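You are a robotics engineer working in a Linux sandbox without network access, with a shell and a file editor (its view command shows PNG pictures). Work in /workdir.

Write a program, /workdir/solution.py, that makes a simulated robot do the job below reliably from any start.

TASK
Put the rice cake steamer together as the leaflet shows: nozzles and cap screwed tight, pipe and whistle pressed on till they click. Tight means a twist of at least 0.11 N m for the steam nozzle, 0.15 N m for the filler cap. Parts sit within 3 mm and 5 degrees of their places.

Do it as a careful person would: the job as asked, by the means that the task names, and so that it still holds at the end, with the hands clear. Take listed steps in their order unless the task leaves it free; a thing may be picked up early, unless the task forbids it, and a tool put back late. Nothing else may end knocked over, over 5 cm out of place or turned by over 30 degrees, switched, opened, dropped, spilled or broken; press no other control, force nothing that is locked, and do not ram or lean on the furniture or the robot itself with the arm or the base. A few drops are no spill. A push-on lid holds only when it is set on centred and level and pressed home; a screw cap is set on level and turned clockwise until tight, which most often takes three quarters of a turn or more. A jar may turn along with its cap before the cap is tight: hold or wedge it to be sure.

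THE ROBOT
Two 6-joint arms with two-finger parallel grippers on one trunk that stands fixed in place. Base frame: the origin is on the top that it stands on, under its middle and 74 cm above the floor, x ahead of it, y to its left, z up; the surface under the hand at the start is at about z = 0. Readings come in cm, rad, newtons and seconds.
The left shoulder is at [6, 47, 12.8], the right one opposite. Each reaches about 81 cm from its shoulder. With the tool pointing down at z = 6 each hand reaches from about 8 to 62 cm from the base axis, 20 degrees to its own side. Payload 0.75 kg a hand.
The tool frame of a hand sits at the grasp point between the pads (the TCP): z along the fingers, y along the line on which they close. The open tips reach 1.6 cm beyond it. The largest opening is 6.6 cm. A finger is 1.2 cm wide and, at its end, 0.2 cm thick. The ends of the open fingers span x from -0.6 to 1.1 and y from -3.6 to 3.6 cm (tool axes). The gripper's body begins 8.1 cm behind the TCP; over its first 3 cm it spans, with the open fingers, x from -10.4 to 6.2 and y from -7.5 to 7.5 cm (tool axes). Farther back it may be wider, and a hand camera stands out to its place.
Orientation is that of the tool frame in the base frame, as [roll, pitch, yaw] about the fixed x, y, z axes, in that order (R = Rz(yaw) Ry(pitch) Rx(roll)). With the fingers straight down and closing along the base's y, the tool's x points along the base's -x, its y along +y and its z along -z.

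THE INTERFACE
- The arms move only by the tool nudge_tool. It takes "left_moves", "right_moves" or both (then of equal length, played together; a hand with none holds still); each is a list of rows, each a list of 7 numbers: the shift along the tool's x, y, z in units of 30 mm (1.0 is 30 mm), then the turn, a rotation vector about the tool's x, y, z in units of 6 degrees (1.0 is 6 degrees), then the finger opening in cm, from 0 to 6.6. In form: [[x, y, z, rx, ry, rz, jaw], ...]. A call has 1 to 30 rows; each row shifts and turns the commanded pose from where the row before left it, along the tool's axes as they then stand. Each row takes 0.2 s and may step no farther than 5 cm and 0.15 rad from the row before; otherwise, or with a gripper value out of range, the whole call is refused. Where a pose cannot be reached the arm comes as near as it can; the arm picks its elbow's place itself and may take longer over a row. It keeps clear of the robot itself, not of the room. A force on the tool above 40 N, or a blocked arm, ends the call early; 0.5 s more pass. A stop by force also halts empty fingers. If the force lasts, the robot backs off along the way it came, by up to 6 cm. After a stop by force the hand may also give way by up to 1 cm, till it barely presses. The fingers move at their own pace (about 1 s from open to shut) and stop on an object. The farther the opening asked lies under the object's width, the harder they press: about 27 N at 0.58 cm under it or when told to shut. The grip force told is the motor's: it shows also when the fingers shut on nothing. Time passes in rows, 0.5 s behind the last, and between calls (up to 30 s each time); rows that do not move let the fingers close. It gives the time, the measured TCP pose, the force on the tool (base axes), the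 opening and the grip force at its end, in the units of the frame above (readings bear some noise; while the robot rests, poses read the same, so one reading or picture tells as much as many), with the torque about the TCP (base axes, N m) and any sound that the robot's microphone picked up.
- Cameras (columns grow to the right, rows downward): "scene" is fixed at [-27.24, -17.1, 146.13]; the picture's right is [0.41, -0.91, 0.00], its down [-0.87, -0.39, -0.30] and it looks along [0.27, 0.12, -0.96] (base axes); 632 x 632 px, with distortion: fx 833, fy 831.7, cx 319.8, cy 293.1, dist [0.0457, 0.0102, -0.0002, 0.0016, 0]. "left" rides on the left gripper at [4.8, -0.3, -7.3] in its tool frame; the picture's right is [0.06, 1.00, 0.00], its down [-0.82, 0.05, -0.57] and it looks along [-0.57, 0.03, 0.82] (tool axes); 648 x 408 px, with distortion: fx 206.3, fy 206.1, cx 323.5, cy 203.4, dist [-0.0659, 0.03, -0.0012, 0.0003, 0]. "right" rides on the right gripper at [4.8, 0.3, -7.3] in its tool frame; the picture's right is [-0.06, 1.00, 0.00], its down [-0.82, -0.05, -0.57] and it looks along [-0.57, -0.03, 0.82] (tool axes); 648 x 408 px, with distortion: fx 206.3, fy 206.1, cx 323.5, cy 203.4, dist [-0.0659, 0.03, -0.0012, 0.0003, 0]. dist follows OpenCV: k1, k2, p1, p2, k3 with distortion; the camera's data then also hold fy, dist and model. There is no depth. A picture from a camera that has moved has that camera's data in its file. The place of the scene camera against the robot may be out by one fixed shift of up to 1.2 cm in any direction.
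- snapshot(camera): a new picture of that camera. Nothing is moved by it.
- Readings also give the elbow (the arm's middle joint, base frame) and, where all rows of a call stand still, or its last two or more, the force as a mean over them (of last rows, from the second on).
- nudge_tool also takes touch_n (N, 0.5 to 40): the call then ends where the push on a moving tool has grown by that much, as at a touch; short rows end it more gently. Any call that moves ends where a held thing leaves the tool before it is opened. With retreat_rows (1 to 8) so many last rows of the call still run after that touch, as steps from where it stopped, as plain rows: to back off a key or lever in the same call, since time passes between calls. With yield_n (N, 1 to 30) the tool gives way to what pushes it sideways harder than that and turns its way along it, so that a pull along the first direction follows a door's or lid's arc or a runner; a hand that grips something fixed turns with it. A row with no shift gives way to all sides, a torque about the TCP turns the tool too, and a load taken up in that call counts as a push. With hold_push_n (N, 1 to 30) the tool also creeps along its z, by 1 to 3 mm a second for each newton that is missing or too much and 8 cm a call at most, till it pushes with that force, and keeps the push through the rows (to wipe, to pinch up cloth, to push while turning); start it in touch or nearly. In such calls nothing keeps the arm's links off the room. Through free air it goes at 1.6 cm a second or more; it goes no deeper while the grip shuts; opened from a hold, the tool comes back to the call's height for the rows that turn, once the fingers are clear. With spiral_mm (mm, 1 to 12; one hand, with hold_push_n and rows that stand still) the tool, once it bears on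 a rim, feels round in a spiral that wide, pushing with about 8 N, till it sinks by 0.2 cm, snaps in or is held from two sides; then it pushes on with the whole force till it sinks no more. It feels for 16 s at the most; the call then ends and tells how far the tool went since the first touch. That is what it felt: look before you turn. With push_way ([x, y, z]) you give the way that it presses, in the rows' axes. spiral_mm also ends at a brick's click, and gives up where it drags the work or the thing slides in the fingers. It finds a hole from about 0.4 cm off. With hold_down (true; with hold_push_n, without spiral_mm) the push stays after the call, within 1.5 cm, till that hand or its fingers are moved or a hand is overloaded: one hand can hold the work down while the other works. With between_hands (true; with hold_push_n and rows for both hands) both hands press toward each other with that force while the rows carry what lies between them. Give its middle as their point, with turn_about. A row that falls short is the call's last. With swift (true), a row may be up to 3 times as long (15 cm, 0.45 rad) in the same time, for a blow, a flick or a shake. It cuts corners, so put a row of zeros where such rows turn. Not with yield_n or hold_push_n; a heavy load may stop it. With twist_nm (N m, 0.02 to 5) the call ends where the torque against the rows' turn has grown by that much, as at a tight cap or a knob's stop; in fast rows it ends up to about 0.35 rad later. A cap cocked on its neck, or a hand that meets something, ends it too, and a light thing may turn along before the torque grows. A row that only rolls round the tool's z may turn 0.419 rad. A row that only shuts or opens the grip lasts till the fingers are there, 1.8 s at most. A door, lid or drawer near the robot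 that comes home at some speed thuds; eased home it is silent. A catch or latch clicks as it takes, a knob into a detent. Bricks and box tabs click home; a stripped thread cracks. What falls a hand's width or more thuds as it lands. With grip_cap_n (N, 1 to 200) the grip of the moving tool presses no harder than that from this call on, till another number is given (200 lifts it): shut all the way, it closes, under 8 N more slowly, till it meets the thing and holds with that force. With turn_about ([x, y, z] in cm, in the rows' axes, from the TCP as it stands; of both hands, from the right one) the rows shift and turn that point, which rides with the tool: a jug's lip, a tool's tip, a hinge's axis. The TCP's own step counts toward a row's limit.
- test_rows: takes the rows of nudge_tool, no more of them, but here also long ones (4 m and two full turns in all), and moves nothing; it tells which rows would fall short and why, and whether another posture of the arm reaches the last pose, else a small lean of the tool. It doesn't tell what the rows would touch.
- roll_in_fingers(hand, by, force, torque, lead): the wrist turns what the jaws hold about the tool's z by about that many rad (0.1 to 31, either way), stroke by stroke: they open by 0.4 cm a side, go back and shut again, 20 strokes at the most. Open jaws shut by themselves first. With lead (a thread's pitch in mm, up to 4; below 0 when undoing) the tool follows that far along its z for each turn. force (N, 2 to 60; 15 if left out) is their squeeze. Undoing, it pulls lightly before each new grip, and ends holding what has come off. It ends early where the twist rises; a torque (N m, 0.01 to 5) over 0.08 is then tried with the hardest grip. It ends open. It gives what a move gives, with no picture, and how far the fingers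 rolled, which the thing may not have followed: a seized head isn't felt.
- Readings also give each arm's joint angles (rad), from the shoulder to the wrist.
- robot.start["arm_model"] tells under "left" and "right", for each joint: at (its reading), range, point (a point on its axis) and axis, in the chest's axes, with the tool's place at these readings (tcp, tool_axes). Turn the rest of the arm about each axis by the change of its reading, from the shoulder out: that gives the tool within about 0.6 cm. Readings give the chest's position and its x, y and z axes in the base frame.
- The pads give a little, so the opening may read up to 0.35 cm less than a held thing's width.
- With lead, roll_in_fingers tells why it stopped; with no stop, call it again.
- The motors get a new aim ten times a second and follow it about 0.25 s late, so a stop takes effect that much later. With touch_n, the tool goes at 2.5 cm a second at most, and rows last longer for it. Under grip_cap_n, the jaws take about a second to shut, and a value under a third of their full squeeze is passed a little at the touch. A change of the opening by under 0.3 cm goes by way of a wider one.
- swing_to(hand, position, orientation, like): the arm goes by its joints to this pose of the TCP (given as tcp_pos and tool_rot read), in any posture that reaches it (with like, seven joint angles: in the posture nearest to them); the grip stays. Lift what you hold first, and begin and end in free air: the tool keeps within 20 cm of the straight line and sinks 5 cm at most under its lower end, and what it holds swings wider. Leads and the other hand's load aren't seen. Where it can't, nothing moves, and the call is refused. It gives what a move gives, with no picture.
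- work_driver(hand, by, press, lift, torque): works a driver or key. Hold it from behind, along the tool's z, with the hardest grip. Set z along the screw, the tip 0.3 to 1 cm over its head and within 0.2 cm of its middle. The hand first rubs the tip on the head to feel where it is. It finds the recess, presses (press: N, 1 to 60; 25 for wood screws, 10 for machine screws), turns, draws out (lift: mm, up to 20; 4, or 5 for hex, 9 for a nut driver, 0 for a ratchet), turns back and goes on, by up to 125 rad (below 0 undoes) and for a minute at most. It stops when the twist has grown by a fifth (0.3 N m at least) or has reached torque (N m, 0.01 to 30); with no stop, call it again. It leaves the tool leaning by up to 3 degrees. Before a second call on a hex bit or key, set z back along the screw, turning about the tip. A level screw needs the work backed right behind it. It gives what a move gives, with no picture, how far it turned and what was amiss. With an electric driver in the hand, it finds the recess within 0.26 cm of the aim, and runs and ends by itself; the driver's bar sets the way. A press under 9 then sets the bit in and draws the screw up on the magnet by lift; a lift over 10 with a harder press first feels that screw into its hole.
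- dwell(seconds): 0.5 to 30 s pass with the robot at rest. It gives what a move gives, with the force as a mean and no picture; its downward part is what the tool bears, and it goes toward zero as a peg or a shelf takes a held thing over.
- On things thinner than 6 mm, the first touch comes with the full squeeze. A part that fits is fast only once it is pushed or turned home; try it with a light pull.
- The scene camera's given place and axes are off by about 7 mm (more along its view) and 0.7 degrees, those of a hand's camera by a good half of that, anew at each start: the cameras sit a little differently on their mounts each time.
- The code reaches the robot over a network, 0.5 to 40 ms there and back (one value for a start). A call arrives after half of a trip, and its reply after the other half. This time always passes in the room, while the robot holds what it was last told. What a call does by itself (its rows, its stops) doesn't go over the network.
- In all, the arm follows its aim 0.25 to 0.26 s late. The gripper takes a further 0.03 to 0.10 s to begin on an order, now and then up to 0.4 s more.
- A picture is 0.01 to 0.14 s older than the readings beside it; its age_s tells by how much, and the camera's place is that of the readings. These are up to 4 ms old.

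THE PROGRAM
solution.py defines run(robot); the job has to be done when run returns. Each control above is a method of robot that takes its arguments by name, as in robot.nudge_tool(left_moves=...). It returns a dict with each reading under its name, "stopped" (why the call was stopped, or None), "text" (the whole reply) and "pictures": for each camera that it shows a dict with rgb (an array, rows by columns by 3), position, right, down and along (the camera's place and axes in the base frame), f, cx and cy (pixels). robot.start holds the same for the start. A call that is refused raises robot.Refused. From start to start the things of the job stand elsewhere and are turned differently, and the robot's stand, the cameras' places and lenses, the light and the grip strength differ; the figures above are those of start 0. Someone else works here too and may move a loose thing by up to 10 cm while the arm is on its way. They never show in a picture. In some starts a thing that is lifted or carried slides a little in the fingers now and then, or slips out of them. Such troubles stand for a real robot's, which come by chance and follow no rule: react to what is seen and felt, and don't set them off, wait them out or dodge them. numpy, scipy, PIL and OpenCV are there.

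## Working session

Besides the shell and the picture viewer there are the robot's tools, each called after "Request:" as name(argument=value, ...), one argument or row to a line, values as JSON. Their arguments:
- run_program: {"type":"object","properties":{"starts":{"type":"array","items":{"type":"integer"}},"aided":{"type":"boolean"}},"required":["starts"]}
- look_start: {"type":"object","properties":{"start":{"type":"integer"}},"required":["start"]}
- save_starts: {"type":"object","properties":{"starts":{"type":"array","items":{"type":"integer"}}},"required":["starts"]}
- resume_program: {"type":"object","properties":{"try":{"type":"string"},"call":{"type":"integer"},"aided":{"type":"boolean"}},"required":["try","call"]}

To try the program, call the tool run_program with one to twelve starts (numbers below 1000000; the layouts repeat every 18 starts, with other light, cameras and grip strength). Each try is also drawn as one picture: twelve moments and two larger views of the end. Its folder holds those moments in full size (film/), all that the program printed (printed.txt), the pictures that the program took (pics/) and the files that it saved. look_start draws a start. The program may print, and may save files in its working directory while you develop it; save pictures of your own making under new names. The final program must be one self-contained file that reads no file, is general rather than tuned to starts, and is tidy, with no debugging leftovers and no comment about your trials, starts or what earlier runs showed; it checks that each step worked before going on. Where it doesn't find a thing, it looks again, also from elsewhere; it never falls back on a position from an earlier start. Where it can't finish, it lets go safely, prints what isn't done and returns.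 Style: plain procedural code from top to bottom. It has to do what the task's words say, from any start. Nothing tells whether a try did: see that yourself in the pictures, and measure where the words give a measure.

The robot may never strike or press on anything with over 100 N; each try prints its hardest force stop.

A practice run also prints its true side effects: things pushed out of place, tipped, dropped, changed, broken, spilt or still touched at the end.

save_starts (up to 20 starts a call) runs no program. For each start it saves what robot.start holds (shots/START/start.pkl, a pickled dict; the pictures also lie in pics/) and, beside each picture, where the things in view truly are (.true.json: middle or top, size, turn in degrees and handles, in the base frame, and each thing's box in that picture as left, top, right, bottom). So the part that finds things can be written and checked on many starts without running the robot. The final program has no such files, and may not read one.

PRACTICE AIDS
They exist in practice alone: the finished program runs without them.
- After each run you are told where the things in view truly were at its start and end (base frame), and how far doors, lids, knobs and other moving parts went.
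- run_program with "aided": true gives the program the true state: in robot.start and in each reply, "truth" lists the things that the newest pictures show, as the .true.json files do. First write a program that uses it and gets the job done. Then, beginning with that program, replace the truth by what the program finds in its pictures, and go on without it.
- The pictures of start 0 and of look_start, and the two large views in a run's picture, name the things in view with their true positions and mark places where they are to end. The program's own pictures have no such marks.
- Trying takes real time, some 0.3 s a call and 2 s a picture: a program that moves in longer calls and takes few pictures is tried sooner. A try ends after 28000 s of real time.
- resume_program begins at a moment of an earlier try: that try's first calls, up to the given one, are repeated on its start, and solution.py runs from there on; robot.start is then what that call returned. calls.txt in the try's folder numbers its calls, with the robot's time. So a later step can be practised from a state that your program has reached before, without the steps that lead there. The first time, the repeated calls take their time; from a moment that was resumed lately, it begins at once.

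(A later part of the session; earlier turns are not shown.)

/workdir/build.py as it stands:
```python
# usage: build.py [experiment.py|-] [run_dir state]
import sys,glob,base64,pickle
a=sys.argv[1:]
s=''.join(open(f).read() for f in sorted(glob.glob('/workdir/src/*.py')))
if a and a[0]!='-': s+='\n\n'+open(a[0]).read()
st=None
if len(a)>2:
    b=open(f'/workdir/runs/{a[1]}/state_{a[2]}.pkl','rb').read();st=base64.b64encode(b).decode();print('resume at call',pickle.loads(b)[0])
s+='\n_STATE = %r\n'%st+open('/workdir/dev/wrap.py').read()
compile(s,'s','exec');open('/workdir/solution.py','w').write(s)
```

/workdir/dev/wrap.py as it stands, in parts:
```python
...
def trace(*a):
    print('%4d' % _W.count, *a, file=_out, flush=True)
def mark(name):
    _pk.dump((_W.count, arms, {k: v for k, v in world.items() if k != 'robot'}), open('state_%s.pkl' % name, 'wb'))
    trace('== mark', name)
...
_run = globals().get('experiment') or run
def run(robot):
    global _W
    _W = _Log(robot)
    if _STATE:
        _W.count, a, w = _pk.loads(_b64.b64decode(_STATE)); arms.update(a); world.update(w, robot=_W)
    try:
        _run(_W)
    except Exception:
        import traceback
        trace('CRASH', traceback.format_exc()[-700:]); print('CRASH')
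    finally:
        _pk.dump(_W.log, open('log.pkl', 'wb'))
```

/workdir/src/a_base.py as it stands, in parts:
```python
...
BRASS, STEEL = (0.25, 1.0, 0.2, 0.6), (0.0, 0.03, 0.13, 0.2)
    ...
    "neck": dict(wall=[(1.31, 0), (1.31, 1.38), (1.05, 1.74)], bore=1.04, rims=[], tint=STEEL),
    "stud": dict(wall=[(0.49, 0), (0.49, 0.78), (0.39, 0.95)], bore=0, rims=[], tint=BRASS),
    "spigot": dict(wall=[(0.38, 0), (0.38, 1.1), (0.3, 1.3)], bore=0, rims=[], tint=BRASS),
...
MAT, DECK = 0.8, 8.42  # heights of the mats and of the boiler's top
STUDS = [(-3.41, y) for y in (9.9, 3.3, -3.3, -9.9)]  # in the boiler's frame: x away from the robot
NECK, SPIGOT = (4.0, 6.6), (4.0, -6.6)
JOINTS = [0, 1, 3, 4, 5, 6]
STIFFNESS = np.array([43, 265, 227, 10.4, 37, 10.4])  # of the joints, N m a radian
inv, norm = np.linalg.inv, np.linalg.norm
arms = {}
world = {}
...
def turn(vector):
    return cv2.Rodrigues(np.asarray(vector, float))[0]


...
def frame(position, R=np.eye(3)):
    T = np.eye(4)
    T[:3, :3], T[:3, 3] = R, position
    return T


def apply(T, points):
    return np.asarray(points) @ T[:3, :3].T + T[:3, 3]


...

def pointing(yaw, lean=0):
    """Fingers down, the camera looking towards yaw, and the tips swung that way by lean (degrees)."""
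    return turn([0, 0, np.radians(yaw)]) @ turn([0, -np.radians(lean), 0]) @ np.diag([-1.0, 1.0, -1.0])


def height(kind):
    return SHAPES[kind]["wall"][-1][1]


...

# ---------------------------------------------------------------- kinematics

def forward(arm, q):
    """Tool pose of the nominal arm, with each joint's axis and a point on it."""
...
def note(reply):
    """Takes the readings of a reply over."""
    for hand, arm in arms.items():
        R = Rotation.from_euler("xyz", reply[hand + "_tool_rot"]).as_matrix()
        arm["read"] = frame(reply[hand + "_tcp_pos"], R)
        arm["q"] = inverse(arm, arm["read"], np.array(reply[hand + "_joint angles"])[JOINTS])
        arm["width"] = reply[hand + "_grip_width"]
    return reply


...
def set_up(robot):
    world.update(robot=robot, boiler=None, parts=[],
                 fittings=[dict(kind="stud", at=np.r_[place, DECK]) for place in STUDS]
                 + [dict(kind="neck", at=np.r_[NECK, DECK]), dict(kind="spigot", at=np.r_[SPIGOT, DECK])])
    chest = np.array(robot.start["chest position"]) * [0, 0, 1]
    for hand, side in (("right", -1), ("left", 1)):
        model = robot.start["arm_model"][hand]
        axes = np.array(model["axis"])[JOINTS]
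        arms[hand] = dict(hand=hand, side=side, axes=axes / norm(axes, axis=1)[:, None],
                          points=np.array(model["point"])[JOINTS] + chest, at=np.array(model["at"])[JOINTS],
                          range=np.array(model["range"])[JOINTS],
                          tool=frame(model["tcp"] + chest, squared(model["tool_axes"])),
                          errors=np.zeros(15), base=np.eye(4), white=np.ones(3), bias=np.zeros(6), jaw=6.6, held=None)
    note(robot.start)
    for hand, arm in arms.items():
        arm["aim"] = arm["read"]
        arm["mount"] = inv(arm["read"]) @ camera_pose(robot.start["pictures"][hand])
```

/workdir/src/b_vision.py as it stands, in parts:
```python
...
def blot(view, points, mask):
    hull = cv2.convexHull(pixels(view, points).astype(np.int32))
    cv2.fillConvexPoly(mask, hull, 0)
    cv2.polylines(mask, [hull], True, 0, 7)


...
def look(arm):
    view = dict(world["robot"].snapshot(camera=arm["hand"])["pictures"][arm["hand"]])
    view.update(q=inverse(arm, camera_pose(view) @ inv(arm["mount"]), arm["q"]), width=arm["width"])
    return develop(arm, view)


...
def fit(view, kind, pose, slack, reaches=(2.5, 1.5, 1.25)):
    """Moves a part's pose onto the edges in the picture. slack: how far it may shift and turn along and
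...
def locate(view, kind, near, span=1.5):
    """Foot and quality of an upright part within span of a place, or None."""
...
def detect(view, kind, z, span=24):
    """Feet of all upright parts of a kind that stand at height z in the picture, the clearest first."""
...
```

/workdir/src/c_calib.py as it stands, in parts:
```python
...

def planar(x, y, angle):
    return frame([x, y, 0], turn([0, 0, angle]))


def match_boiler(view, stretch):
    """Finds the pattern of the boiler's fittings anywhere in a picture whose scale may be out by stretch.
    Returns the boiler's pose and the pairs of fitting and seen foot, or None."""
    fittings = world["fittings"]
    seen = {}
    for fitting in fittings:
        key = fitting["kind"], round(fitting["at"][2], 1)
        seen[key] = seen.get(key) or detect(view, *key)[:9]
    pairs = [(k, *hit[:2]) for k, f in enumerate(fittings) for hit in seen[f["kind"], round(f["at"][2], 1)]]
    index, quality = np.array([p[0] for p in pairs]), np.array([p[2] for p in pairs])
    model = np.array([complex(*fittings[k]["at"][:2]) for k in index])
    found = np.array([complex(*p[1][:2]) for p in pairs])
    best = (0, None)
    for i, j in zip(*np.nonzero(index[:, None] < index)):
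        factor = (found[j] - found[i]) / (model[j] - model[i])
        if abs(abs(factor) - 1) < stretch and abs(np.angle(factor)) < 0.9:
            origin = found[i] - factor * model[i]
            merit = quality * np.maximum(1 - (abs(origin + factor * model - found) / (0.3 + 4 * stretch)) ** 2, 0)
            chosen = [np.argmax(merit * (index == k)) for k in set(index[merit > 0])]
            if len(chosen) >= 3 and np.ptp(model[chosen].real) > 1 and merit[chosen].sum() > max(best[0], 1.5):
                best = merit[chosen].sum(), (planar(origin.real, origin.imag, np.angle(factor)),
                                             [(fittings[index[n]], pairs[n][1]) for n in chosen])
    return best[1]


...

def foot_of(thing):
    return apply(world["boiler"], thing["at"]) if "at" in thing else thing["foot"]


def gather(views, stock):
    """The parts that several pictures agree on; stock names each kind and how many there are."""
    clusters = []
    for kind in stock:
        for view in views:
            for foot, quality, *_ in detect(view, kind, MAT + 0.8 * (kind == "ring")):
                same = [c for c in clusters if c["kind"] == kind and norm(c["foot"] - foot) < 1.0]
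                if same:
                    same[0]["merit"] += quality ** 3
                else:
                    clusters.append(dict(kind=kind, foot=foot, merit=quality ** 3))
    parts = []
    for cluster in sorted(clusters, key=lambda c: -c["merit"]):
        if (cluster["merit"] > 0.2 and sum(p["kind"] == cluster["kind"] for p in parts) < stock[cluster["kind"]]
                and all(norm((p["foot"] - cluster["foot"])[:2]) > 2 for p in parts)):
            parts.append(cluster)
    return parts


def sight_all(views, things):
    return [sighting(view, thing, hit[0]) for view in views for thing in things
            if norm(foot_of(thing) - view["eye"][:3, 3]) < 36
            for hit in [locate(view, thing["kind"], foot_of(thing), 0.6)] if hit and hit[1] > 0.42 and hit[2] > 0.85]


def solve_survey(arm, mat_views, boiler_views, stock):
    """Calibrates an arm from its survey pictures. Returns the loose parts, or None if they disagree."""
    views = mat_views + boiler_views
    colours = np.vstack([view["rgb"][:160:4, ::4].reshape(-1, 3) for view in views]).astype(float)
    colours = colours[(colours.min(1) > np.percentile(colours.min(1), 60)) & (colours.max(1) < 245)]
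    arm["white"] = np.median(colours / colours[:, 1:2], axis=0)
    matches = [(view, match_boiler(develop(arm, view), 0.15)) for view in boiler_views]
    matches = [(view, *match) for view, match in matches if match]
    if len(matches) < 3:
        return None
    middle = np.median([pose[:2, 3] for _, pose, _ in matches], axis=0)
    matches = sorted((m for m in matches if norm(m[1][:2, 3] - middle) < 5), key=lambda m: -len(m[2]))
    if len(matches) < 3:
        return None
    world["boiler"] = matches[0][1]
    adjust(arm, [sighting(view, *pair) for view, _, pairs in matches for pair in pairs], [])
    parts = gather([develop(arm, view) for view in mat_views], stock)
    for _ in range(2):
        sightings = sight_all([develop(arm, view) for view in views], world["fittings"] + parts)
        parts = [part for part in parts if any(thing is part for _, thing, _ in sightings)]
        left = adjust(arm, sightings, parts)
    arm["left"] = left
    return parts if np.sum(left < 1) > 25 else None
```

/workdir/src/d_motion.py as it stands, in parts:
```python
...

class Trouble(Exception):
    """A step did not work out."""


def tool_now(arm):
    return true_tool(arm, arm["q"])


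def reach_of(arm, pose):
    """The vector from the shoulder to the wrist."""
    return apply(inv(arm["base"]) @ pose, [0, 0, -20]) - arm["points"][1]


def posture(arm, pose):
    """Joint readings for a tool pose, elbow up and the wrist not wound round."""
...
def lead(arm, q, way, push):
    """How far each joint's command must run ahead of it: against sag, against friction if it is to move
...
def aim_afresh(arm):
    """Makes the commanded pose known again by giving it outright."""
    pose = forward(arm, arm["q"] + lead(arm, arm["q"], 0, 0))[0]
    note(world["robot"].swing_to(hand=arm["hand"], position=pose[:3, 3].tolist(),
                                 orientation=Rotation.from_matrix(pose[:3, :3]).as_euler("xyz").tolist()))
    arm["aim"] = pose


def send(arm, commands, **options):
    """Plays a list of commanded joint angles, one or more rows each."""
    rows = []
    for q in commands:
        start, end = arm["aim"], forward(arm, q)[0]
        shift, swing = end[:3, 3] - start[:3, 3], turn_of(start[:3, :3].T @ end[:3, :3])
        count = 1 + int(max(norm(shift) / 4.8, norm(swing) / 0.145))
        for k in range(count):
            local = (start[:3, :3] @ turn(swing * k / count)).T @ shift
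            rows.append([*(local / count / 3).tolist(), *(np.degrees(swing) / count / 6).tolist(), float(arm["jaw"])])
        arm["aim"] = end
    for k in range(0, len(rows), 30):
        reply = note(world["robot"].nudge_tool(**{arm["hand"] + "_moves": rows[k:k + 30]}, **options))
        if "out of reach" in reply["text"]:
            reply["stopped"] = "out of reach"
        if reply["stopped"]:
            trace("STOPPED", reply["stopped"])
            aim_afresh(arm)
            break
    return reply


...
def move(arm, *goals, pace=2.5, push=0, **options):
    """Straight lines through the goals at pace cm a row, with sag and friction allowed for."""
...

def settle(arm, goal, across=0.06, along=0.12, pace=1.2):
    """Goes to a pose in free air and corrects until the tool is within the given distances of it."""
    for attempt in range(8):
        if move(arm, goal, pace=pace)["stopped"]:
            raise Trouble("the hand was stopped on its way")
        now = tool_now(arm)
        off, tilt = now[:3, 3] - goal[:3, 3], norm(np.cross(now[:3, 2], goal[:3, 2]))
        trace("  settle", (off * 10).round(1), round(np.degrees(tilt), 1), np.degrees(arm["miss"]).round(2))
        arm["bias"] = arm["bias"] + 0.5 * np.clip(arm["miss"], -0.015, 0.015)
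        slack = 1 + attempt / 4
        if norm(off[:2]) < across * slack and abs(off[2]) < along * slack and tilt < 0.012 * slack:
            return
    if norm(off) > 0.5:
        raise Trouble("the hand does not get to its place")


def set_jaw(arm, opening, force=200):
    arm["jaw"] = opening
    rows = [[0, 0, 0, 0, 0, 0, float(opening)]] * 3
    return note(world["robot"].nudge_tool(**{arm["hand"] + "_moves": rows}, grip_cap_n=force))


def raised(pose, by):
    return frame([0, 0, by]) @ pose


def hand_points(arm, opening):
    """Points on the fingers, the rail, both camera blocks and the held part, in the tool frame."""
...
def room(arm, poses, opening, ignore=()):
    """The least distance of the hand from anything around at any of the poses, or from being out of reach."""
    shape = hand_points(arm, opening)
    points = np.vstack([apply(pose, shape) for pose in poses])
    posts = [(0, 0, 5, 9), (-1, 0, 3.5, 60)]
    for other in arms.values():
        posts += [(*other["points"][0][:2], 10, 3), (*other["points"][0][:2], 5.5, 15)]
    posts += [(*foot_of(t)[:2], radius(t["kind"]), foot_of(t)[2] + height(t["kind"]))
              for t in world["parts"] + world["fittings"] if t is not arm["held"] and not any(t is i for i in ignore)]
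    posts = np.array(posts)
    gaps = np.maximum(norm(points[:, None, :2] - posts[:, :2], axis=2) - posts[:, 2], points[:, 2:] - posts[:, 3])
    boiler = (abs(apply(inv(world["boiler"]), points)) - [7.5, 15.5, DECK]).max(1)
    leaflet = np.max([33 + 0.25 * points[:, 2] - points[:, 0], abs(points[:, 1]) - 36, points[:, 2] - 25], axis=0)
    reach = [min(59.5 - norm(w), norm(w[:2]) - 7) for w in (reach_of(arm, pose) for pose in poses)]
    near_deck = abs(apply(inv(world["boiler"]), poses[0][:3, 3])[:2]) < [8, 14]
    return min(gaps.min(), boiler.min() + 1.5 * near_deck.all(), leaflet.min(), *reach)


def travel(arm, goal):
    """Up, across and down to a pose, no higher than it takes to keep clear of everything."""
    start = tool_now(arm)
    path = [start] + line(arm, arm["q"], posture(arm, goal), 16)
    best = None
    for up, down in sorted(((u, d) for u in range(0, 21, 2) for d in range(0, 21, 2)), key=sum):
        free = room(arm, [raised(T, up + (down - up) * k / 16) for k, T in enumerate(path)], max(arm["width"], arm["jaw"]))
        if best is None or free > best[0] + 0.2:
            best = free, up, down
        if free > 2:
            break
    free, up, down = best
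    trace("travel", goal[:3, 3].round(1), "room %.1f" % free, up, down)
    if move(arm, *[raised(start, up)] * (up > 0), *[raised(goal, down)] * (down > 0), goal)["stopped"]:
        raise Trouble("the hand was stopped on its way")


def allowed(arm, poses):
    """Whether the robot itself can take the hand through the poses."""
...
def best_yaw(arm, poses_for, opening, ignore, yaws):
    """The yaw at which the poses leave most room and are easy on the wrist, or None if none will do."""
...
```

```bash
cd /workdir; cp -r src src_v1; python3 - <<'EOF'
import re
s=open('src/a_base.py').read()
s=s.replace('''    "stud": dict(''','''    "ringed neck": dict(wall=[(1.9, 0), (1.9, 0.5), (1.31, 0.501), (1.31, 1.38), (1.05, 1.74)], bore=1.04, rims=[1],
                        tint=STEEL),
    "stud": dict(''')
s=s.replace('''        arm["width"] = reply[hand + "_grip_width"]
''','''        arm["width"] = reply[hand + "_grip_width"]
    world["heard"] += reply.get("heard") or ""
''')
s=s.replace('world.update(robot=robot, boiler=None, parts=[],','world.update(robot=robot, boiler=None, parts=[], heard="", busy=None,')
s=s.replace('''JOINTS = [0''','''SPARE = np.array([3.5, 0, DECK])  # a free spot on the boiler that both hands reach
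STOCK = {"right": dict(nozzle=4, ring=1, cap=1, whistle=1, pipe=1), "left": dict(mould=4, lid=4)}
# The leaflet's steps: part, place on the boiler, height of the part's foot above the boiler's top.
JOB = ([("ring", NECK, 0), ("cap", NECK, 0.5)] + [("nozzle", stud, 0) for stud in STUDS]
       + [("pipe", SPIGOT, 0), ("whistle", SPIGOT, 5.4)]
       + [("mould", stud, 1.17) for stud in STUDS[::-1]] + [("lid", stud, 7.37) for stud in STUDS[::-1]])
THREADS = {"cap": (0.6, 0.2), "nozzle": (0.45, 0.15)}  # depth of the thread, twist at which to stop
# How the fingers take a part: radius there, height of their tips above its foot, force.
GRIPS = {"ring": (1.9, 0.12, 8), "cap": (1.87, 0.6, 20), "nozzle": (1.45, 1.3, 20), "pipe": (0.65, 3.5, 40),
         "whistle": (1.08, 0.5, 40), "mould": (2.04, 4.6, 15), "lid": (0.86, 1.65, 12)}
JOINTS = [0''')
s=s.replace('''def pointing(yaw''','''def planar(x, y, angle):
    return frame([x, y, 0], turn([0, 0, angle]))


def raised(pose, by):
    return frame([0, 0, by]) @ pose


def pointing(yaw''')
s=s.replace('''

# ---------------------------------------------------------------- kinematics''','''

def foot_of(thing):
    return apply(world["boiler"], thing["at"]) if "at" in thing else thing["foot"]


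def stack(seat):
    """What stands on the boiler at a place, from the bottom up."""
    return [fitting for fitting in world["fittings"] if norm(fitting["at"][:2] - seat[:2]) < 1]


def in_sight():
    """The uppermost thing at each place on the boiler."""
    return [fitting for fitting in world["fittings"] if fitting is stack(fitting["at"])[-1]]


# ---------------------------------------------------------------- kinematics''')
open('src/a_base.py','w').write(s)

s=open('src/c_calib.py').read()
s=s.replace('''def planar(x, y, angle):
    return frame([x, y, 0], turn([0, 0, angle]))


''','').replace('''def foot_of(thing):
    return apply(world["boiler"], thing["at"]) if "at" in thing else thing["foot"]


''','').replace('fittings = world["fittings"]','fittings = in_sight()')
a=s.index('def gather');b=s.index('def sight_all')
s=s[:a]+'''def gather(views, stock, levels, apart, known=()):
    """The parts that several pictures agree on, to within apart; stock names each kind and how many to look for."""
    clusters = []
    for kind, level in ((kind, level) for kind in stock for level in levels(kind)):
        for foot, quality, *_ in (hit for view in views for hit in detect(view, kind, level)):
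            same = [c for c in clusters if c["kind"] == kind and c["foot"][2] == level and norm(c["foot"] - foot) < apart]
            if same:
                same[0]["merit"] += quality ** 3
            elif on_boiler(foot) == (level == DECK):
                clusters.append(dict(kind=kind, foot=np.r_[foot[:2], level], merit=quality ** 3))
    parts = []
    for cluster in sorted(clusters, key=lambda c: -c["merit"]):
        if (cluster["merit"] > 0.2 and sum(p["kind"] == cluster["kind"] for p in parts) < stock[cluster["kind"]]
                and all(norm((foot_of(p) - cluster["foot"])[:2]) > 2 for p in [*parts, *known])):
            parts.append(cluster)
    return parts


def on_boiler(point):
    return bool((abs(apply(inv(world["boiler"]), point)[:2]) < [7.5, 13.5]).all())


'''+s[b:]
s=s.replace('for view in mat_views], stock)','for view in mat_views], stock, lambda kind: [MAT + 0.8 * (kind == "ring")], 1.0)')
s=s.replace('''    arm["left"] = left
''','''    trace("calibrated", np.percentile(left, [50, 90]), len(left), np.degrees(arm["errors"][:6]))
''')
open('src/c_calib.py','w').write(s)

s=open('src/d_motion.py').read()
s=s.replace('''def raised(pose, by):
    return frame([0, 0, by]) @ pose


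''','')
s=s.replace('''    near_deck = abs(apply(inv(world["boiler"]), poses[0][:3, 3])[:2]) < [8, 14]
    return min(gaps.min(), boiler.min() + 1.5 * near_deck.all(), leaflet.min(), *reach)''','''    return min(gaps.min(), boiler.min() + 1.5 * on_boiler(poses[0][:3, 3]), leaflet.min(), *reach)''')
s=s.replace('''        trace("  settle", (off * 10).round(1), round(np.degrees(tilt), 1), np.degrees(arm["miss"]).round(2))
''','')
s=s.replace('''            return
    if norm(off) > 0.5:''','''            return
    trace("  unsettled", off, np.degrees(tilt))
    if norm(off) > 0.5:''')
s=s.replace('trace("STOPPED", reply["stopped"])','trace("  STOPPED", reply["stopped"][:90])')
open('src/d_motion.py','w').write(s)
EOF
cat > src/e_steps.py <<'EOF'


# ---------------------------------------------------------------- looking round

# Poses of the left hand to look from (x, y, z, yaw, lean); the right hand's are their mirror image.
MAT_VIEWS = [(24, 29, 22, 0, 0), (20, 30, 17, -50, 20), (20, 24, 20, -90, -15), (10, 24, 19, -90, -15),
             (7, 27, 18, -140, 0)]
BOILER_VIEWS = [(17, 4, 22, -90, 0), (16, -2, 19, -80, 0), (19, 0, 19, -45, 0), (17, 5, 19, 0, 0),
                (18, 5, 19, -135, 10), (15, 0, 19, -90, 25)]
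WIDER_VIEWS = [(30, 40, 20, 0, 0), (28, 32, 20, -90, -10), (22, 38, 22, 40, 0), (14, 30, 22, -90, -20),
               (12, 16, 22, -90, -20), (25, 16, 24, -70, -20), (26, 4, 26, -80, -10), (12, 6, 26, -90, -10)]


def station(arm, x, y, z, yaw, lean=0):
    return frame([x, y * arm["side"], z], pointing(yaw * arm["side"], lean))


def park(arm):
    pose = station(arm, 24, 36, 26, -30)
    if world["boiler"] is None:
        move(arm, raised(tool_now(arm), 1), pose)
    else:
        travel(arm, pose)


def take_over(arm):
    """Only one hand works at a time; the other waits out of the way."""
    if world["busy"] not in (None, arm["hand"]):
        park(arms[world["busy"]])
    world["busy"] = arm["hand"]


def survey(arm):
    """Calibrates an arm, and finds the boiler and the parts on that arm's side."""
    known = world["boiler"]
    world["busy"] = arm["hand"]
    for extra in (0, 2, 4):
        views = []
        for place in MAT_VIEWS + BOILER_VIEWS:
            move(arm, raised(station(arm, *place), extra))
            views.append(look(arm))
        parts = solve_survey(arm, views[:len(MAT_VIEWS)], views[len(MAT_VIEWS):], STOCK[arm["hand"]])
        if parts is not None:
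            if known is not None and norm((known - world["boiler"])[:2, 3]) < 4:
                arm["base"], world["boiler"] = known @ inv(world["boiler"]), known
                for part in parts:
                    part["foot"] = apply(arm["base"], part["foot"])
            world["parts"] += parts
            trace("survey", [(p["kind"], p["foot"][:2].round(1).tolist()) for p in parts])
            return
    raise Trouble("the boiler was not found")


def tour(arm, places):
    """Pictures from those of the places that the hand can get to, lifted clear of all that stands about."""
    take_over(arm)
    for place in places:
        poses = (raised(station(arm, *place), up) for up in range(0, 13, 2))
        pose = next((pose for pose in poses if room(arm, [pose, raised(pose, -2)], arm["width"]) > 2), None)
        if pose is not None and allowed(arm, [pose]):
            travel(arm, pose)
            yield look(arm)


def find_boiler(arm):
    for view in tour(arm, BOILER_VIEWS + WIDER_VIEWS):
        match = match_boiler(view, 0.03)
        if match:
            trace("boiler found again", (match[0] - world["boiler"])[:2, 3])
            world["boiler"] = match[0]
            return
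    raise Trouble("the boiler was not found")


def track_boiler(view, seat):
    """Corrects the boiler's pose from what shows on it about where it was, mainly from the thing at the seat.
    Returns how many things were seen, whether that one was, and how far the seat has shifted."""
    model, seen, weights = [], [], []
    for fitting in in_sight():
        hit = norm(foot_of(fitting) - view["eye"][:3, 3]) < 28 and locate(view, fitting["kind"], foot_of(fitting), 1)
        if hit and hit[1] > 0.45:
            model.append(complex(*foot_of(fitting)[:2]))
            seen.append(complex(*hit[0][:2]))
            weights.append(10 if norm(fitting["at"][:2] - seat[:2]) < 1 else 1)
    trace("  boiler", ["%s%.2f%+.2fj" % ("*" * (w > 1), (b - a).real, (b - a).imag) for a, b, w in zip(model, seen, weights)])
    if not model:
        return 0, False, np.inf
    model, seen, weights = np.array(model), np.array(seen), np.array(weights)
    a, b = np.average(model, weights=weights), np.average(seen, weights=weights)
    angle = np.angle(np.vdot(model - a, weights * (seen - b)) + 10)
    origin = b - np.exp(1j * angle) * a
    world["boiler"] = planar(origin.real, origin.imag, angle) @ world["boiler"]
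    return len(model), weights.max() > 1, abs(b - a)


def missing(hand):
    """How many parts of each kind from that hand's side are neither on the boiler nor at a known place."""
    known = [thing.get("part", thing["kind"]) for thing in world["parts"] + world["fittings"]]
    return {kind: count - known.count(kind) for kind, count in STOCK[hand].items() if count > known.count(kind)}


def take_stock(hand):
    """Checks the places of the loose parts on one side, and searches ever more widely for those that are gone."""
    views = list(tour(arms[hand], MAT_VIEWS))
    for part in [part for part in world["parts"] if part["kind"] in STOCK[hand]]:
        hits = [hit for hit in (locate(view, part["kind"], part["foot"], 0.6) for view in views) if hit]
        if sum(hit[1] ** 3 for hit in hits) > 0.2:
            part["foot"] = max(hits, key=lambda hit: hit[1])[0]
        else:
            forget(part)
    other = "left" if hand == "right" else "right"
    for arm, places in ((arms[hand], []), (arms[hand], WIDER_VIEWS), (arms[other], WIDER_VIEWS[4:] + MAT_VIEWS)):
        if missing(hand):
            views += tour(arm, places)
            found = gather(views, missing(hand), lambda kind: [MAT, 0, DECK] + [MAT + 0.8] * (kind == "ring"), 0.5,
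                           world["parts"] + world["fittings"])
            trace("stock: missing", missing(hand), "found", [(p["kind"], p["foot"].round(1), round(p["merit"], 2)) for p in found])
            world["parts"] += found


def forget(part):
    world["parts"] = [other for other in world["parts"] if other is not part]


# ---------------------------------------------------------------- picking up

def on_rib(part):
    return part["kind"] == "ring" and MAT + 0.4 < part["foot"][2] < DECK - 1


def grasp_pose(kind, foot, yaw, lean=0, along=0.35):
    """along: where the part's axis crosses the ends of the pads, on the tool's x."""
    tip = GRIPS[kind][1] + (0.9 - along) * np.sin(np.radians(lean))
    if on_rib(dict(kind=kind, foot=foot)):
        tip = -0.1
    return frame(foot + [0, 0, tip], pointing(yaw, lean)) @ frame([-along, 0, -1.55])


def opening_for(kind):
    return 2 * GRIPS[kind][0] + 1.2


def clearance(kind):
    """How far the fingers must rise from their grip to be clear of the part."""
    return height(kind) - GRIPS[kind][1] + 1.5


def reaches(arm, kind, foot, lean):
    """Whether the hand gets a part to a place at that lean without stretching."""
    way = foot - arm["points"][1]
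    pose = grasp_pose(kind, foot + [0, 0, 4], np.degrees(np.arctan2(way[1], way[0])), lean)
    return norm(reach_of(arm, pose)) < 57


def grasp_yaw(arm, part, lean):
    kind, yaws = part["kind"], YAWS
    if on_rib(part):
        places = np.array([p["foot"][:2] for p in world["parts"] if p["kind"] in STOCK["right"]])
        row = np.linalg.eigh(np.cov(places.T))[1][:, 1]
        yaws = yaws[abs(np.cos(np.radians(yaws)) * row[0] + np.sin(np.radians(yaws)) * row[1]) < 0.72]
    elif kind == "ring" and lean:
        return None
    return best_yaw(arm, lambda yaw: [raised(grasp_pose(kind, part["foot"], yaw, lean), up)
                                      for up in (clearance(kind) + 1.5, 0)], opening_for(kind), [part], yaws)


def fetch(kind, seat):
    """Picks up a part of a kind so that the hand can take it to its seat, by way of the spare spot if need be."""
    parts = sorted((part for part in world["parts"] if part["kind"] == kind), key=lambda part: -part["foot"][0])
    for goal in (seat, SPARE):
        for part, lean, arm in ((p, lean, arm) for p in parts for lean in (0, 15, 25, 35) for arm in arms.values()):
            if reaches(arm, kind, part["foot"], lean) and reaches(arm, kind, apply(world["boiler"], goal), lean):
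                yaw = grasp_yaw(arm, part, lean)
                if yaw is not None:
                    pick(arm, part, yaw, lean)
                    part["goal"] = goal
                    return
    raise Trouble("no %s was found within reach" % kind)


def pick(arm, part, yaw, lean):
    kind = part["kind"]
    trace("pick", kind, part["foot"].round(1), arm["hand"], "yaw", yaw, "lean", lean)
    take_over(arm)
    arm["jaw"] = opening_for(kind)
    travel(arm, raised(grasp_pose(kind, part["foot"], yaw, lean), clearance(kind) + 3.5))
    for lift, leeway, precision in ((clearance(kind), 0.7, (0.15, 0.3)), (0, 0.3, (0.08, 0.12))):
        hit = locate(look(arm), kind, part["foot"])
        trace("  seen", hit and ((hit[0] - part["foot"])[:2], np.round(hit[1:], 2)))
        if hit is None or norm(hit[0] - part["foot"]) > leeway:
            raise Trouble("the %s is not where it was" % kind)
        part["foot"] = hit[0]
        settle(arm, raised(grasp_pose(kind, part["foot"], yaw, lean), lift), *precision)
    set_jaw(arm, 0, GRIPS[kind][2])
    if not grips(arm, kind):
        raise Trouble("the fingers did not close on the %s" % kind)
    part.update(grip=inv(tool_now(arm)) @ frame(part["foot"]), quality=0)
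    arm["held"] = part
    go(arm, raised(tool_now(arm), 3), pace=1)
    measure_grip(arm, look(arm))


def grips(arm, kind):
    return abs(arm["width"] + 0.1 - 2 * GRIPS[kind][0]) < 0.3


def measure_grip(arm, view):
    """Measures how the held part sits in the fingers; if it has slid, searches for it along them."""
    part = arm["held"]
    kind, slack = part["kind"], np.array([0.1, 0.1, 0.1, 0.03, 0.03, 0])
    pose, quality, _ = fit(view, kind, view["tool"] @ part["grip"], slack, (6, 3, 1.5, 1.25))
    if quality < max(0.45, 0.85 * part["quality"]):
        pads = frame([0.35, 0, 1])
        for x, z, tilt in ((x, z, t) for x in (-0.4, 0, 0.4) for z in (-0.4, 0, 0.4, 0.8) for t in (-0.25, 0, 0.25)):
            slid = pads @ frame([x, 0, z], turn([0, tilt, 0])) @ inv(pads) @ part["grip"]
            other, better, _ = fit(view, kind, view["tool"] @ slid, slack * [2, 1, 2, 1, 3, 1], (6, 3, 1.5, 1.25))
            if better > quality + 0.03:
                pose, quality = other, better
    grip = inv(view["tool"]) @ pose
    trace("  grip", grip[:3, 3] - part["grip"][:3, 3], np.degrees(grip[:2, 2] - part["grip"][:2, 2]).round(1), "q %.2f w %.2f" % (quality, arm["width"]))
    if quality < 0.3 or not grips(arm, kind):
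        raise Trouble("the %s does not sit in the fingers" % kind)
    part.update(grip=grip, quality=quality)


# ---------------------------------------------------------------- putting on

def holding_pose(part, seat, yaw, up=0):
    """The tool pose that has the held part upright, so far above a place on the boiler."""
    axis = pointing(yaw) @ part["grip"][:3, 2]
    about = np.cross(axis, [0, 0, 1])
    R = turn(about / (norm(about) + 1e-9) * np.arctan2(norm(about), axis[2])) @ pointing(yaw)
    return frame(apply(world["boiler"], seat) + [0, 0, up] - R @ part["grip"][:3, 3], R)


def held_foot(arm):
    return apply(inv(world["boiler"]) @ tool_now(arm), arm["held"]["grip"][:3, 3])


def carry(arm, seat):
    """Brings the held part to just above what it is to go onto. Returns the yaw of the hand."""
    part, below = arm["held"], stack(seat)
    entry = max([seat[2]] + [thing["at"][2] + height(thing["kind"]) for thing in below]) - seat[2]

    def viewing(yaw):
        aside = max(0, 2.5 - 6 * abs(part["grip"][0, 2]))
        return holding_pose(part, seat, yaw, entry + 3) @ frame([-aside, 0, 0])

    yaws = YAWS
    for _ in range(5):
        yaw = best_yaw(arm, lambda yaw: [holding_pose(part, seat, yaw, entry + 2), viewing(yaw),
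                                         holding_pose(part, seat, yaw)], arm["width"] + 1, below, yaws)
        if yaw is None:
            raise Trouble("the hand has no room at the place of the %s" % part["kind"])
        travel(arm, viewing(yaw))
        view = look(arm)
        measure_grip(arm, view)
        blot(view, apply(view["tool"], hand_points(arm, 0)[-16:]), view["free"])
        count, seen, shift = track_boiler(view, seat)
        if count == 0:
            find_boiler(arm)
        elif shift < 0.5 and (seen or count > 2 or not below):
            break
        elif shift < 0.5:
            yaws = yaws[abs(yaws - yaw) > 20]
    else:
        raise Trouble("the place of the %s is not in sight" % part["kind"])
    go(arm, holding_pose(part, seat, yaw, entry + 2), pace=1.5)
    for _ in range(3):
        pose = holding_pose(part, seat, yaw, entry + 0.4)
        settle(arm, pose)
        measure_grip(arm, look(arm))
        if norm((holding_pose(part, seat, yaw, entry + 0.4) - pose)[:3, 3]) < 0.1:
            break
    return yaw


def lower(arm, seat, yaw):
    """Lowers the held part onto a seat, and presses it home if it is one that clicks."""
    part = arm["held"]
    kind = part["kind"]
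    clicks = kind in ("pipe", "whistle") and bool(stack(seat))
    world["heard"] = ""
    if kind == "ring":
        go(arm, holding_pose(part, seat, yaw, 0.25), pace=0.3)
    else:
        go(arm, holding_pose(part, seat, yaw, -0.15), pace=0.3, push=1)
    for push in (4, 8, 12, 16):
        if clicks and not clicked() and held_foot(arm)[2] < seat[2] + 0.5:
            go(arm, holding_pose(part, seat, yaw, -0.3), pace=0.3, push=push)
    measure_grip(arm, look(arm))
    trace("  lowered", held_foot(arm) - seat, world["heard"])
    if held_foot(arm)[2] > seat[2] + (0.65 if kind == "ring" else 0.3) or clicks and not clicked():
        raise Trouble("the %s did not go home" % kind)


def clicked():
    return "snap" in world["heard"] or "click" in world["heard"]


def let_go(arm):
    part = arm["held"]
    part["foot"] = apply(tool_now(arm), part["grip"][:3, 3])
    set_jaw(arm, opening_for(part["kind"]))
    arm["held"] = None
    go(arm, raised(tool_now(arm), clearance(part["kind"]) + 1), pace=1.2)


def sits(arm, fitting):
    """Whether a picture shows the fitting at its place: from where the hand is, else from elsewhere."""
    def shows(view):
        hit = locate(view, fitting["kind"], foot_of(fitting), 0.5)
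        trace("  sits", hit and ((hit[0] - foot_of(fitting))[:2], np.round(hit[1:], 2)))
        return hit and hit[1] > 0.42 and norm(hit[0] - foot_of(fitting)) < 0.4

    x, y, z = foot_of(fitting) * [1, arm["side"], 1]
    places = [(x, y + 2, z + height(fitting["kind"]) + 6, yaw, lean) for yaw, lean in ((-90, 20), (-50, 20), (-120, 10))]
    return shows(look(arm)) or any(shows(view) for view in tour(arm, places))


def put_on(kind, seat):
    """Gets a part of a kind onto a seat. Returns it as a fitting of the boiler."""
    for _ in range(8):
        try:
            if not any(arm["held"] for arm in arms.values()):
                fetch(kind, seat)
            arm = arms[world["busy"]]
            part = arm["held"]
            goal = part.pop("goal", seat)
            lower(arm, goal, carry(arm, goal))
            let_go(arm)
            if goal is SPARE:
                part["foot"][2] = DECK
                continue
            fitting = dict(kind="ringed neck" if kind == "ring" else kind, part=kind, at=seat)
            forget(part)
            world["fittings"].append(fitting)
            if sits(arm, fitting):
                return fitting
            world["fittings"].pop()
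            raise Trouble("the %s does not show at its place" % kind)
        except Trouble as trouble:
            print("Trying again:", trouble)
            trace("TROUBLE", trouble)
            regroup(kind)
    raise Trouble("the %s could not be put on" % kind)


def regroup(kind):
    """After a trouble: draws back, and looks for the parts afresh unless the hand still has one."""
    arm = arms[world["busy"]]
    if arm["held"]:
        set_jaw(arm, 0, GRIPS[kind][2])
        if not grips(arm, kind):
            forget(arm["held"])
            arm["held"] = None
    if not arm["held"]:
        set_jaw(arm, min(6.6, max(arm["width"] + 0.6, opening_for(kind))))
    back_off(arm)
    if not arm["held"]:
        take_stock("left" if kind in STOCK["left"] else "right")


def back_off(arm):
    up = next((up for up in (5, 3, 1) if norm(reach_of(arm, raised(tool_now(arm), up))) < 59.5), 0)
    move(arm, raised(tool_now(arm), up), pace=1)


# ---------------------------------------------------------------- screwing

STROKE = 180


def twist(arm, pose, degrees, push=0, step=8, **options):
    """Rolls the wrist clockwise at a pose. Returns the reply and how far the wrist went."""
    q = posture(arm, pose)
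    way = np.sign(posture(arm, raised(pose, -0.5)) - q) * [0, 1, 0, 0, 0, 0] * (push > 0)
    sense, start = arm["axes"][5] @ arm["tool"][:3, 2], arm["q"][5]
    rolls = start + sense * np.radians(np.r_[np.arange(step, degrees, step), degrees, degrees])
    reply = send(arm, [np.r_[(q + lead(arm, q, way, push))[:5], roll] for roll in rolls], **options)
    return reply, np.degrees(arm["q"][5] - start) * sense


def screw(fitting, seat):
    """Turns a part that rests on its thread until it is down on its seat and resists."""
    kind = fitting["kind"]
    depth, torque = THREADS[kind]
    hands = sorted(arms.values(), key=lambda arm: norm(foot_of(fitting) - arm["points"][1]) - 8 * (arm["hand"] == world["busy"]))
    arm = next((arm for arm in hands if reaches(arm, kind, foot_of(fitting), 0)), hands[0])

    def pose_at(yaw):
        return grasp_pose(kind, foot_of(fitting), yaw, along=0)

    take_over(arm)
    yaw = best_yaw(arm, lambda yaw: [raised(pose_at(yaw), 4)] + [pose_at(yaw - d) for d in range(0, STROKE + 1, 30)],
                   opening_for(kind), stack(seat), YAWS)
    if yaw is None:
        raise Trouble("the hand has no room to turn the %s" % kind)
    arm["jaw"] = opening_for(kind)
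    travel(arm, raised(pose_at(yaw), clearance(kind) + 1))
    if not track_boiler(look(arm), seat)[1]:
        raise Trouble("the %s is not on its thread" % kind)
    turned = 0
    for stroke in range(12):
        settle(arm, pose_at(yaw), 0.08, 0.15)
        set_jaw(arm, 0, GRIPS[kind][2])
        if not grips(arm, kind):
            raise Trouble("the fingers did not close on the %s" % kind)
        reply, angle = twist(arm, pose_at(yaw), STROKE, push=2 * (stroke == 0), twist_nm=torque)
        turned += angle
        fitting["at"] = seat + [0, 0, depth * max(0, 1 - turned / 1080)]
        grip = inv(tool_now(arm)) @ frame(foot_of(fitting))
        view = look(arm)
        pose, quality, _ = fit(view, kind, view["tool"] @ grip, np.array([0.2, 0.2, 0.3, 0.02, 0.02, 0]), (6, 3, 1.5, 1.25))
        trace("  stroke %.0f" % turned, apply(inv(world["boiler"]), pose[:3, 3]) - seat, "q %.2f" % quality, reply[arm["hand"] + "_ft_torque"][2], world["heard"])
        if quality > 0.45:
            world["boiler"] = frame((pose[:3, 3] - foot_of(fitting)) * [0.7, 0.7, 0]) @ world["boiler"]
        if reply["stopped"] and turned > 1000:
            reply, angle = twist(arm, tool_now(arm), 14, step=2)
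            trace("  nip", angle, reply[arm["hand"] + "_ft_torque"][2], world["heard"])
            set_jaw(arm, opening_for(kind))
            go(arm, raised(tool_now(arm), clearance(kind) + 1), pace=1.2)
            fitting["at"] = seat
            return
        set_jaw(arm, opening_for(kind))
    raise Trouble("the %s does not get tight" % kind)


# ---------------------------------------------------------------- the job

def assemble(todo):
    while todo:
        kind, place, level = todo[0]
        seat = np.r_[place, DECK + level]
        mark("s%d" % (len(JOB) - len(todo)))
        fitting = put_on(kind, seat + [0, 0, THREADS.get(kind, [0])[0]])
        if kind in THREADS:
            screw(fitting, seat)
        todo.pop(0)


def run(robot):
    set_up(robot)
    todo = list(JOB)
    try:
        for arm in arms.values():
            aim_afresh(arm)
            park(arm)
        for hand in ("left", "right"):
            take_over(arms[hand])
            survey(arms[hand])
        for hand in ("left", "right"):
            if missing(hand):
                take_stock(hand)
        assemble(todo)
    except Trouble as trouble:
        print("Not done:", trouble, "- still to put on:", ", ".join(kind for kind, _, _ in todo))
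        trace("GAVE UP", trouble)
    park(arms[world["busy"]])
EOF
python3 - <<'EOF'
s=open('/workdir/src/d_motion.py').read()
s=s.replace('''def settle(arm''','''def go(arm, *goals, **options):
    stopped = move(arm, *goals, **options)["stopped"]
    if stopped:
        raise Trouble("the %s hand was stopped on its way" % arm["hand"])


def settle(arm''')
s=s.replace('''        if move(arm, goal, pace=pace)["stopped"]:
            raise Trouble("the hand was stopped on its way")
''','''        go(arm, goal, pace=pace)
''')
s=s.replace('''    if move(arm, *[raised(start, up)] * (up > 0), *[raised(goal, down)] * (down > 0), goal)["stopped"]:
        raise Trouble("the hand was stopped on its way")
''','''    go(arm, *[raised(start, up)] * (up > 0), *[raised(goal, down)] * (down > 0), goal)
''')
s=s.replace('''class Trouble(Exception):''','''YAWS = np.arange(-180, 180, 10)


class Trouble(Exception):''')
s=s.replace('''    trace("travel", goal[:3, 3].round(1), "room %.1f" % free, up, down)
''','''    trace("  travel", goal[:3, 3].round(1), "room %.1f" % free, up, down) if free < 1.5 else 0
''')
open('/workdir/src/d_motion.py','w').write(s)
s=open('/workdir/dev/wrap.py').read()
s=s.replace("print('%4d' % _W.count,","print('%4d' % _W.count,")
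s=s.replace("    try:\n        _run(_W)\n","    t0 = _tm.time()\n    try:\n        _run(_W)\n        trace('END real %.0f cpu %.0f' % (_tm.time() - t0, _tm.process_time()))\n")
open('/workdir/dev/wrap.py','w').write(s)
EOF
python3 build.py -
```

```text
(no output)
```

Request:
run_program(
  starts=[0,3],
  aided=true,
)

```text
start 0: the program ran to its end; ended at 333 s after 201 calls; force stops 0; side effects: none; picture: runs/023_start0/film.png
truly, at the start (base frame, cm): boiler middle [18.2, -1.2, 5.1], turned -88.0 degrees; bamboo mould middle [25.2, 30.8, 4.3], turned 83.0 degrees; mould lid middle [24.2, 22.9, 2.4], turned 83.0 degrees; bamboo mould middle [17.9, 31.7, 4.3], turned 83.0 degrees; mould lid middle [16.9, 23.8, 2.4], turned 83.0 degrees; bamboo mould middle [10.5, 32.6, 4.3], turned 83.0 degrees; mould lid middle [9.5, 24.7, 2.4], turned 83.0 degrees; bamboo mould middle [3.2, 33.5, 4.3], turned 83.0 degrees; mould lid middle [2.2, 25.6, 2.4], turned 83.0 degrees; sealing ring middle [4.8, -33.0, 1.9], turned 86.0 degrees; steam nozzle middle [27.5, -26.6, 2.1], turned 86.0 degrees; steam nozzle middle [20.2, -26.1, 2.1], turned 86.0 degrees; steam nozzle middle [12.8, -25.6, 2.1], turned 86.0 degrees; steam nozzle middle [5.4, -25.0, 2.1], turned 86.0 degrees; filler cap middle [12.2, -33.5, 1.8], turned 86.0 degrees; whistle pipe middle [27.0, -34.6, 4.1], turned 86.0 degrees
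truly, at the end (base frame, cm): boiler middle [18.1, -0.9, 5.1], turned -87.0 degrees; bamboo mould middle [25.2, 30.8, 4.3], turned 83.0 degrees; mould lid middle [24.2, 22.9, 2.4], turned 83.0 degrees; bamboo mould middle [17.9, 31.7, 4.3], turned 83.0 degrees; mould lid middle [16.9, 23.8, 2.4], turned 83.0 degrees; bamboo mould middle [10.5, 32.6, 4.3], turned 83.0 degrees; mould lid middle [9.5, 24.7, 2.4], turned 83.0 degrees; bamboo mould middle [3.2, 33.5, 4.3], turned 83.0 degrees; mould lid middle [2.2, 25.6, 2.4], turned 83.0 degrees; sealing ring middle [21.7, 6.0, 8.6], turned -96.0 degrees; steam nozzle middle [14.1, 8.8, 10.1], turned 4.0 degrees; steam nozzle middle [20.2, -26.1, 2.1], turned 86.0 degrees; steam nozzle middle [12.8, -25.6, 2.1], turned 86.0 degrees; steam nozzle middle [5.4, -25.0, 2.1], turned 86.0 degrees; filler cap middle [21.7, 6.0, 9.9], turned -125.0 degrees; whistle pipe middle [27.0, -34.6, 4.1], turned 86.0 degrees
Not done: the fingers did not close on the nozzle - still to put on: nozzle, nozzle, nozzle, nozzle, pipe, whistle, mould, mould, mould, mould, lid, lid, lid, lid
CRASH

start 3: the program ran to its end; ended at 334 s after 244 calls; force stops 0; side effects: putu cap is still touched; picture: runs/023_start3/film.png
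truly, at the start (base frame, cm): boiler middle [16.7, 2.5, 5.1], turned -84.0 degrees; bamboo mould middle [26.2, 34.8, 4.3], turned 89.0 degrees; mould lid middle [26.1, 26.8, 2.4], turned 89.0 degrees; bamboo mould middle [18.8, 34.9, 4.3], turned 89.0 degrees; mould lid middle [18.7, 26.9, 2.4], turned 89.0 degrees; bamboo mould middle [11.4, 35.0, 4.3], turned 89.0 degrees; mould lid middle [11.3, 27.0, 2.4], turned 89.0 degrees; bamboo mould middle [4.8, 33.0, 4.3], turned 73.0 degrees; mould lid middle [3.9, 27.2, 2.4], turned 89.0 degrees; sealing ring middle [3.7, -28.5, 1.9], turned 90.0 degrees; steam nozzle middle [25.9, -20.5, 2.1], turned 90.0 degrees; steam nozzle middle [18.5, -20.5, 2.1], turned 90.0 degrees; steam nozzle middle [11.1, -20.5, 2.1], turned 90.0 degrees; steam nozzle middle [3.7, -20.5, 2.1], turned 90.0 degrees; filler cap middle [11.1, -28.5, 1.8], turned 90.0 degrees; whistle pipe middle [25.9, -28.5, 4.1], turned 90.0 degrees
truly, at the end (base frame, cm): boiler middle [16.7, 2.5, 5.1], turned -84.0 degrees; bamboo mould middle [26.2, 34.8, 4.3], turned 89.0 degrees; mould lid middle [26.1, 26.8, 2.4], turned 89.0 degrees; bamboo mould middle [18.8, 34.9, 4.3], turned 89.0 degrees; mould lid middle [18.7, 26.9, 2.4], turned 89.0 degrees; bamboo mould middle [11.4, 35.0, 4.3], turned 89.0 degrees; mould lid middle [11.3, 27.0, 2.4], turned 89.0 degrees; bamboo mould middle [4.8, 33.0, 4.3], turned 73.0 degrees; mould lid middle [3.9, 27.2, 2.4], turned 89.0 degrees; sealing ring middle [20.0, 9.5, 9.4], turned -55.0 degrees; steam nozzle middle [25.9, -20.5, 2.1], turned 90.0 degrees; steam nozzle middle [18.5, -20.5, 2.1], turned 90.0 degrees; steam nozzle middle [11.1, -20.5, 2.1], turned 90.0 degrees; steam nozzle middle [3.7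, -20.5, 2.1], turned 90.0 degrees; filler cap middle [22.1, -36.6, 24.7], turned -43.0 degrees; whistle pipe middle [25.9, -28.5, 4.1], turned 90.0 degrees
Trying again: the place of the cap is not in sight
Trying again: the place of the cap is not in sight
Trying again: the place of the cap is not in sight
Trying again: the place of the cap is not in sight
Trying again: the place of the cap is not in sight
Trying again: the place of the cap is not in sight
Trying again: the place of the cap is not in sight
Trying again: the place of the cap is not in sight
Not done: the cap could not be put on - still to put on: cap, nozzle, nozzle, nozzle, nozzle, pipe, whistle, mould, mould, mould, mould, lid, lid, lid, lid
```

```bash
cd /workdir; d=$(ls -d runs/*_start0 | tail -1); cut -c1-170 $d/trace.txt | head -150
```

```text
  26 calibrated [0.24 0.51] 62 [ 0.    0.06  0.22 -4.33  2.25 -0.37]
  26 survey [('mould', [17.3, 32.5]), ('mould', [24.6, 31.7]), ('lid', [16.5, 24.5]), ('mould', [9.9, 33.2]), ('lid', [23.8, 23.8]), ('mould', [2.6, 33.9]), ('lid', [1.7,
  49 calibrated [0.17 0.32] 65 [ 0.   -0.22 -0.02  0.35  1.85  0.29]
  49 survey [('nozzle', [20.8, -25.3]), ('ring', [5.6, -32.5]), ('nozzle', [6.0, -24.5]), ('whistle', [20.4, -33.2]), ('nozzle', [28.2, -25.6]), ('nozzle', [13.4, -24.9])
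  49 == mark s0
  53   yaw -110 room 1.4
  53 pick ring [  5.6 -32.5   1.6] right yaw -110 lean 15
  55   seen (array([0.  , 0.07]), array([0.73, 1.  , 0.97]))
  58   seen (array([ 0.02, -0.03]), array([0.68, 1.  , 0.93]))
  62   grip [-0.05  0.12  0.06] [-0.2 -0.2] q 0.67 w 3.64
  63   yaw 70 room 1.3
  65   grip [-0.02  0.01  0.04] [-0.  -0.2] q 0.61 w 3.63
  65   boiler ['0.02+0.02j', '*-0.02+0.01j']
  71   grip [-0.01 -0.    0.02] [0.2 0.2] q 0.68 w 3.63
  73   grip [-0.02 -0.01  0.02] [0.9 0.3] q 0.48 w 3.63
  73   lowered [-0.05  0.1   0.19] 
  76   sits (array([-0.04,  0.02]), array([0.49, 1.  , 0.55]))
  76 == mark s1
  83   yaw -80 room 2.8
  83 pick cap [ 13.  -32.8   0.8] right yaw -80 lean 15
  85   seen (array([0.02, 0.05]), array([0.57, 1.  , 0.99]))
  87   seen (array([ 0.02, -0.01]), array([0.54, 1.  , 0.61]))
  91   grip [-0.06  0.1   0.06] [-0.2 -0. ] q 0.55 w 3.65
  92   yaw 80 room 2.6
  94   grip [-0.01  0.01  0.07] [0.2 0.2] q 0.59 w 3.65
  94   boiler ['-0.01-0.01j', '*-0.04-0.02j']
 101   grip [-0.02 -0.    0.02] [0.2 0.2] q 0.56 w 3.65
 103   grip [-0.   -0.04 -0.  ] [-0.1  0.3] q 0.57 w 3.66
 103   lowered [ 0.01 -0.02 -0.09] 
 106   sits (array([ 0.07, -0.04]), array([0.53, 1.  , 1.  ]))
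 109   yaw -60 room 3.2
 111   boiler ['0.07-0.02j', '0.06-0.03j', '*0.03+0.04j']
 117   stroke 180 [-0.    0.13  0.41] q 0.60 0.08 
 123   stroke 359 [-0.08  0.03  0.43] q 0.43 0.04 
 128   stroke 539 [0.05 0.03 0.2 ] q 0.57 0.01 
 135   stroke 718 [ 0.04 -0.07  0.29] q 0.48 0.05 
 143   stroke 898 [0.09 0.03 0.05] q 0.53 0.06 
 148   stroke 1077 [-0.05  0.01  0.04] q 0.58 -0.01 
 153   STOPPED stopped in row 4 (left hand): the torque grew by the amount asked; the commanded pose is n
 155   stroke 1094 [-0.21  0.25 -0.11] q 0.53 -0.4 
 156   nip 12.691264443299644 0.27 
 158 == mark s2
 159   yaw 50 room 1.6
 159 pick nozzle [ 28.2 -25.6   0.8] right yaw 50 lean 15
 162   seen (array([0., 0.]), array([0.73, 1.  , 0.55]))
 164   seen (array([0.02, 0.01]), array([0.68, 1.  , 0.55]))
 169   grip [-0.04  0.11  0.07] [-0.4 -0.2] q 0.66 w 2.78
 170   yaw 80 room 1.9
 172   grip [ 0.   -0.    0.01] [-0.2  0.1] q 0.68 w 2.78
 172   boiler ['*-0.15-0.05j', '-0.44+0.00j']
 178   grip [ 0.   -0.01 -0.01] [0.1 0.2] q 0.64 w 2.78
 180   grip [ 0.01 -0.    0.01] [-0.6  0.2] q 0.64 w 2.78
 180   lowered [-0.04 -0.05 -0.07] 
 183   sits (array([ 0.02, -0.01]), array([0.66, 1.  , 0.34]))
 186   yaw -70 room 3.2
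 188   boiler ['0.18+0.02j', '0.31+0.01j', '0.35+0.18j', '*0.02+0.03j']
 194   stroke 180 [-0.01 -0.07  0.28] q 0.60 0.09 
 199 GAVE UP the fingers did not close on the nozzle
 200   STOPPED stopped in row 3 (left hand): the held thing left the tool; the commanded pose is now the 
 201 CRASH Traceback (most recent call last):
  File "solution.py", line 1172, in run
    _run(_W)
    ~~~~^^^^
  File "solution.py", line 1134, in run
    park(arms[world["busy"]])
    ~~~~^^^^^^^^^^^^^^^^^^^^^
  File "solution.py", line 698, in park
    travel(arm, pose)
    ~~~~~~^^^^^^^^^^^
  File "solution.py", line 646, in travel
    go(arm, *[raised(start, up)] * (up > 0), *[raised(goal, down)] * (down > 0), goal)
    ~~^^^^^^^^^^^^^^^^^^^^^^^^^^^^^^^^^^^^^^^^^^^^^^^^^^^^^^^^^^^^^^^^^^^^^^^^^^^^^^^^
  File "solution.py", line 579, in go
    raise Trouble("the %s hand was stopped on its way" % arm["hand"])
<run_path>.Trouble: the left hand was stopped on its way
```

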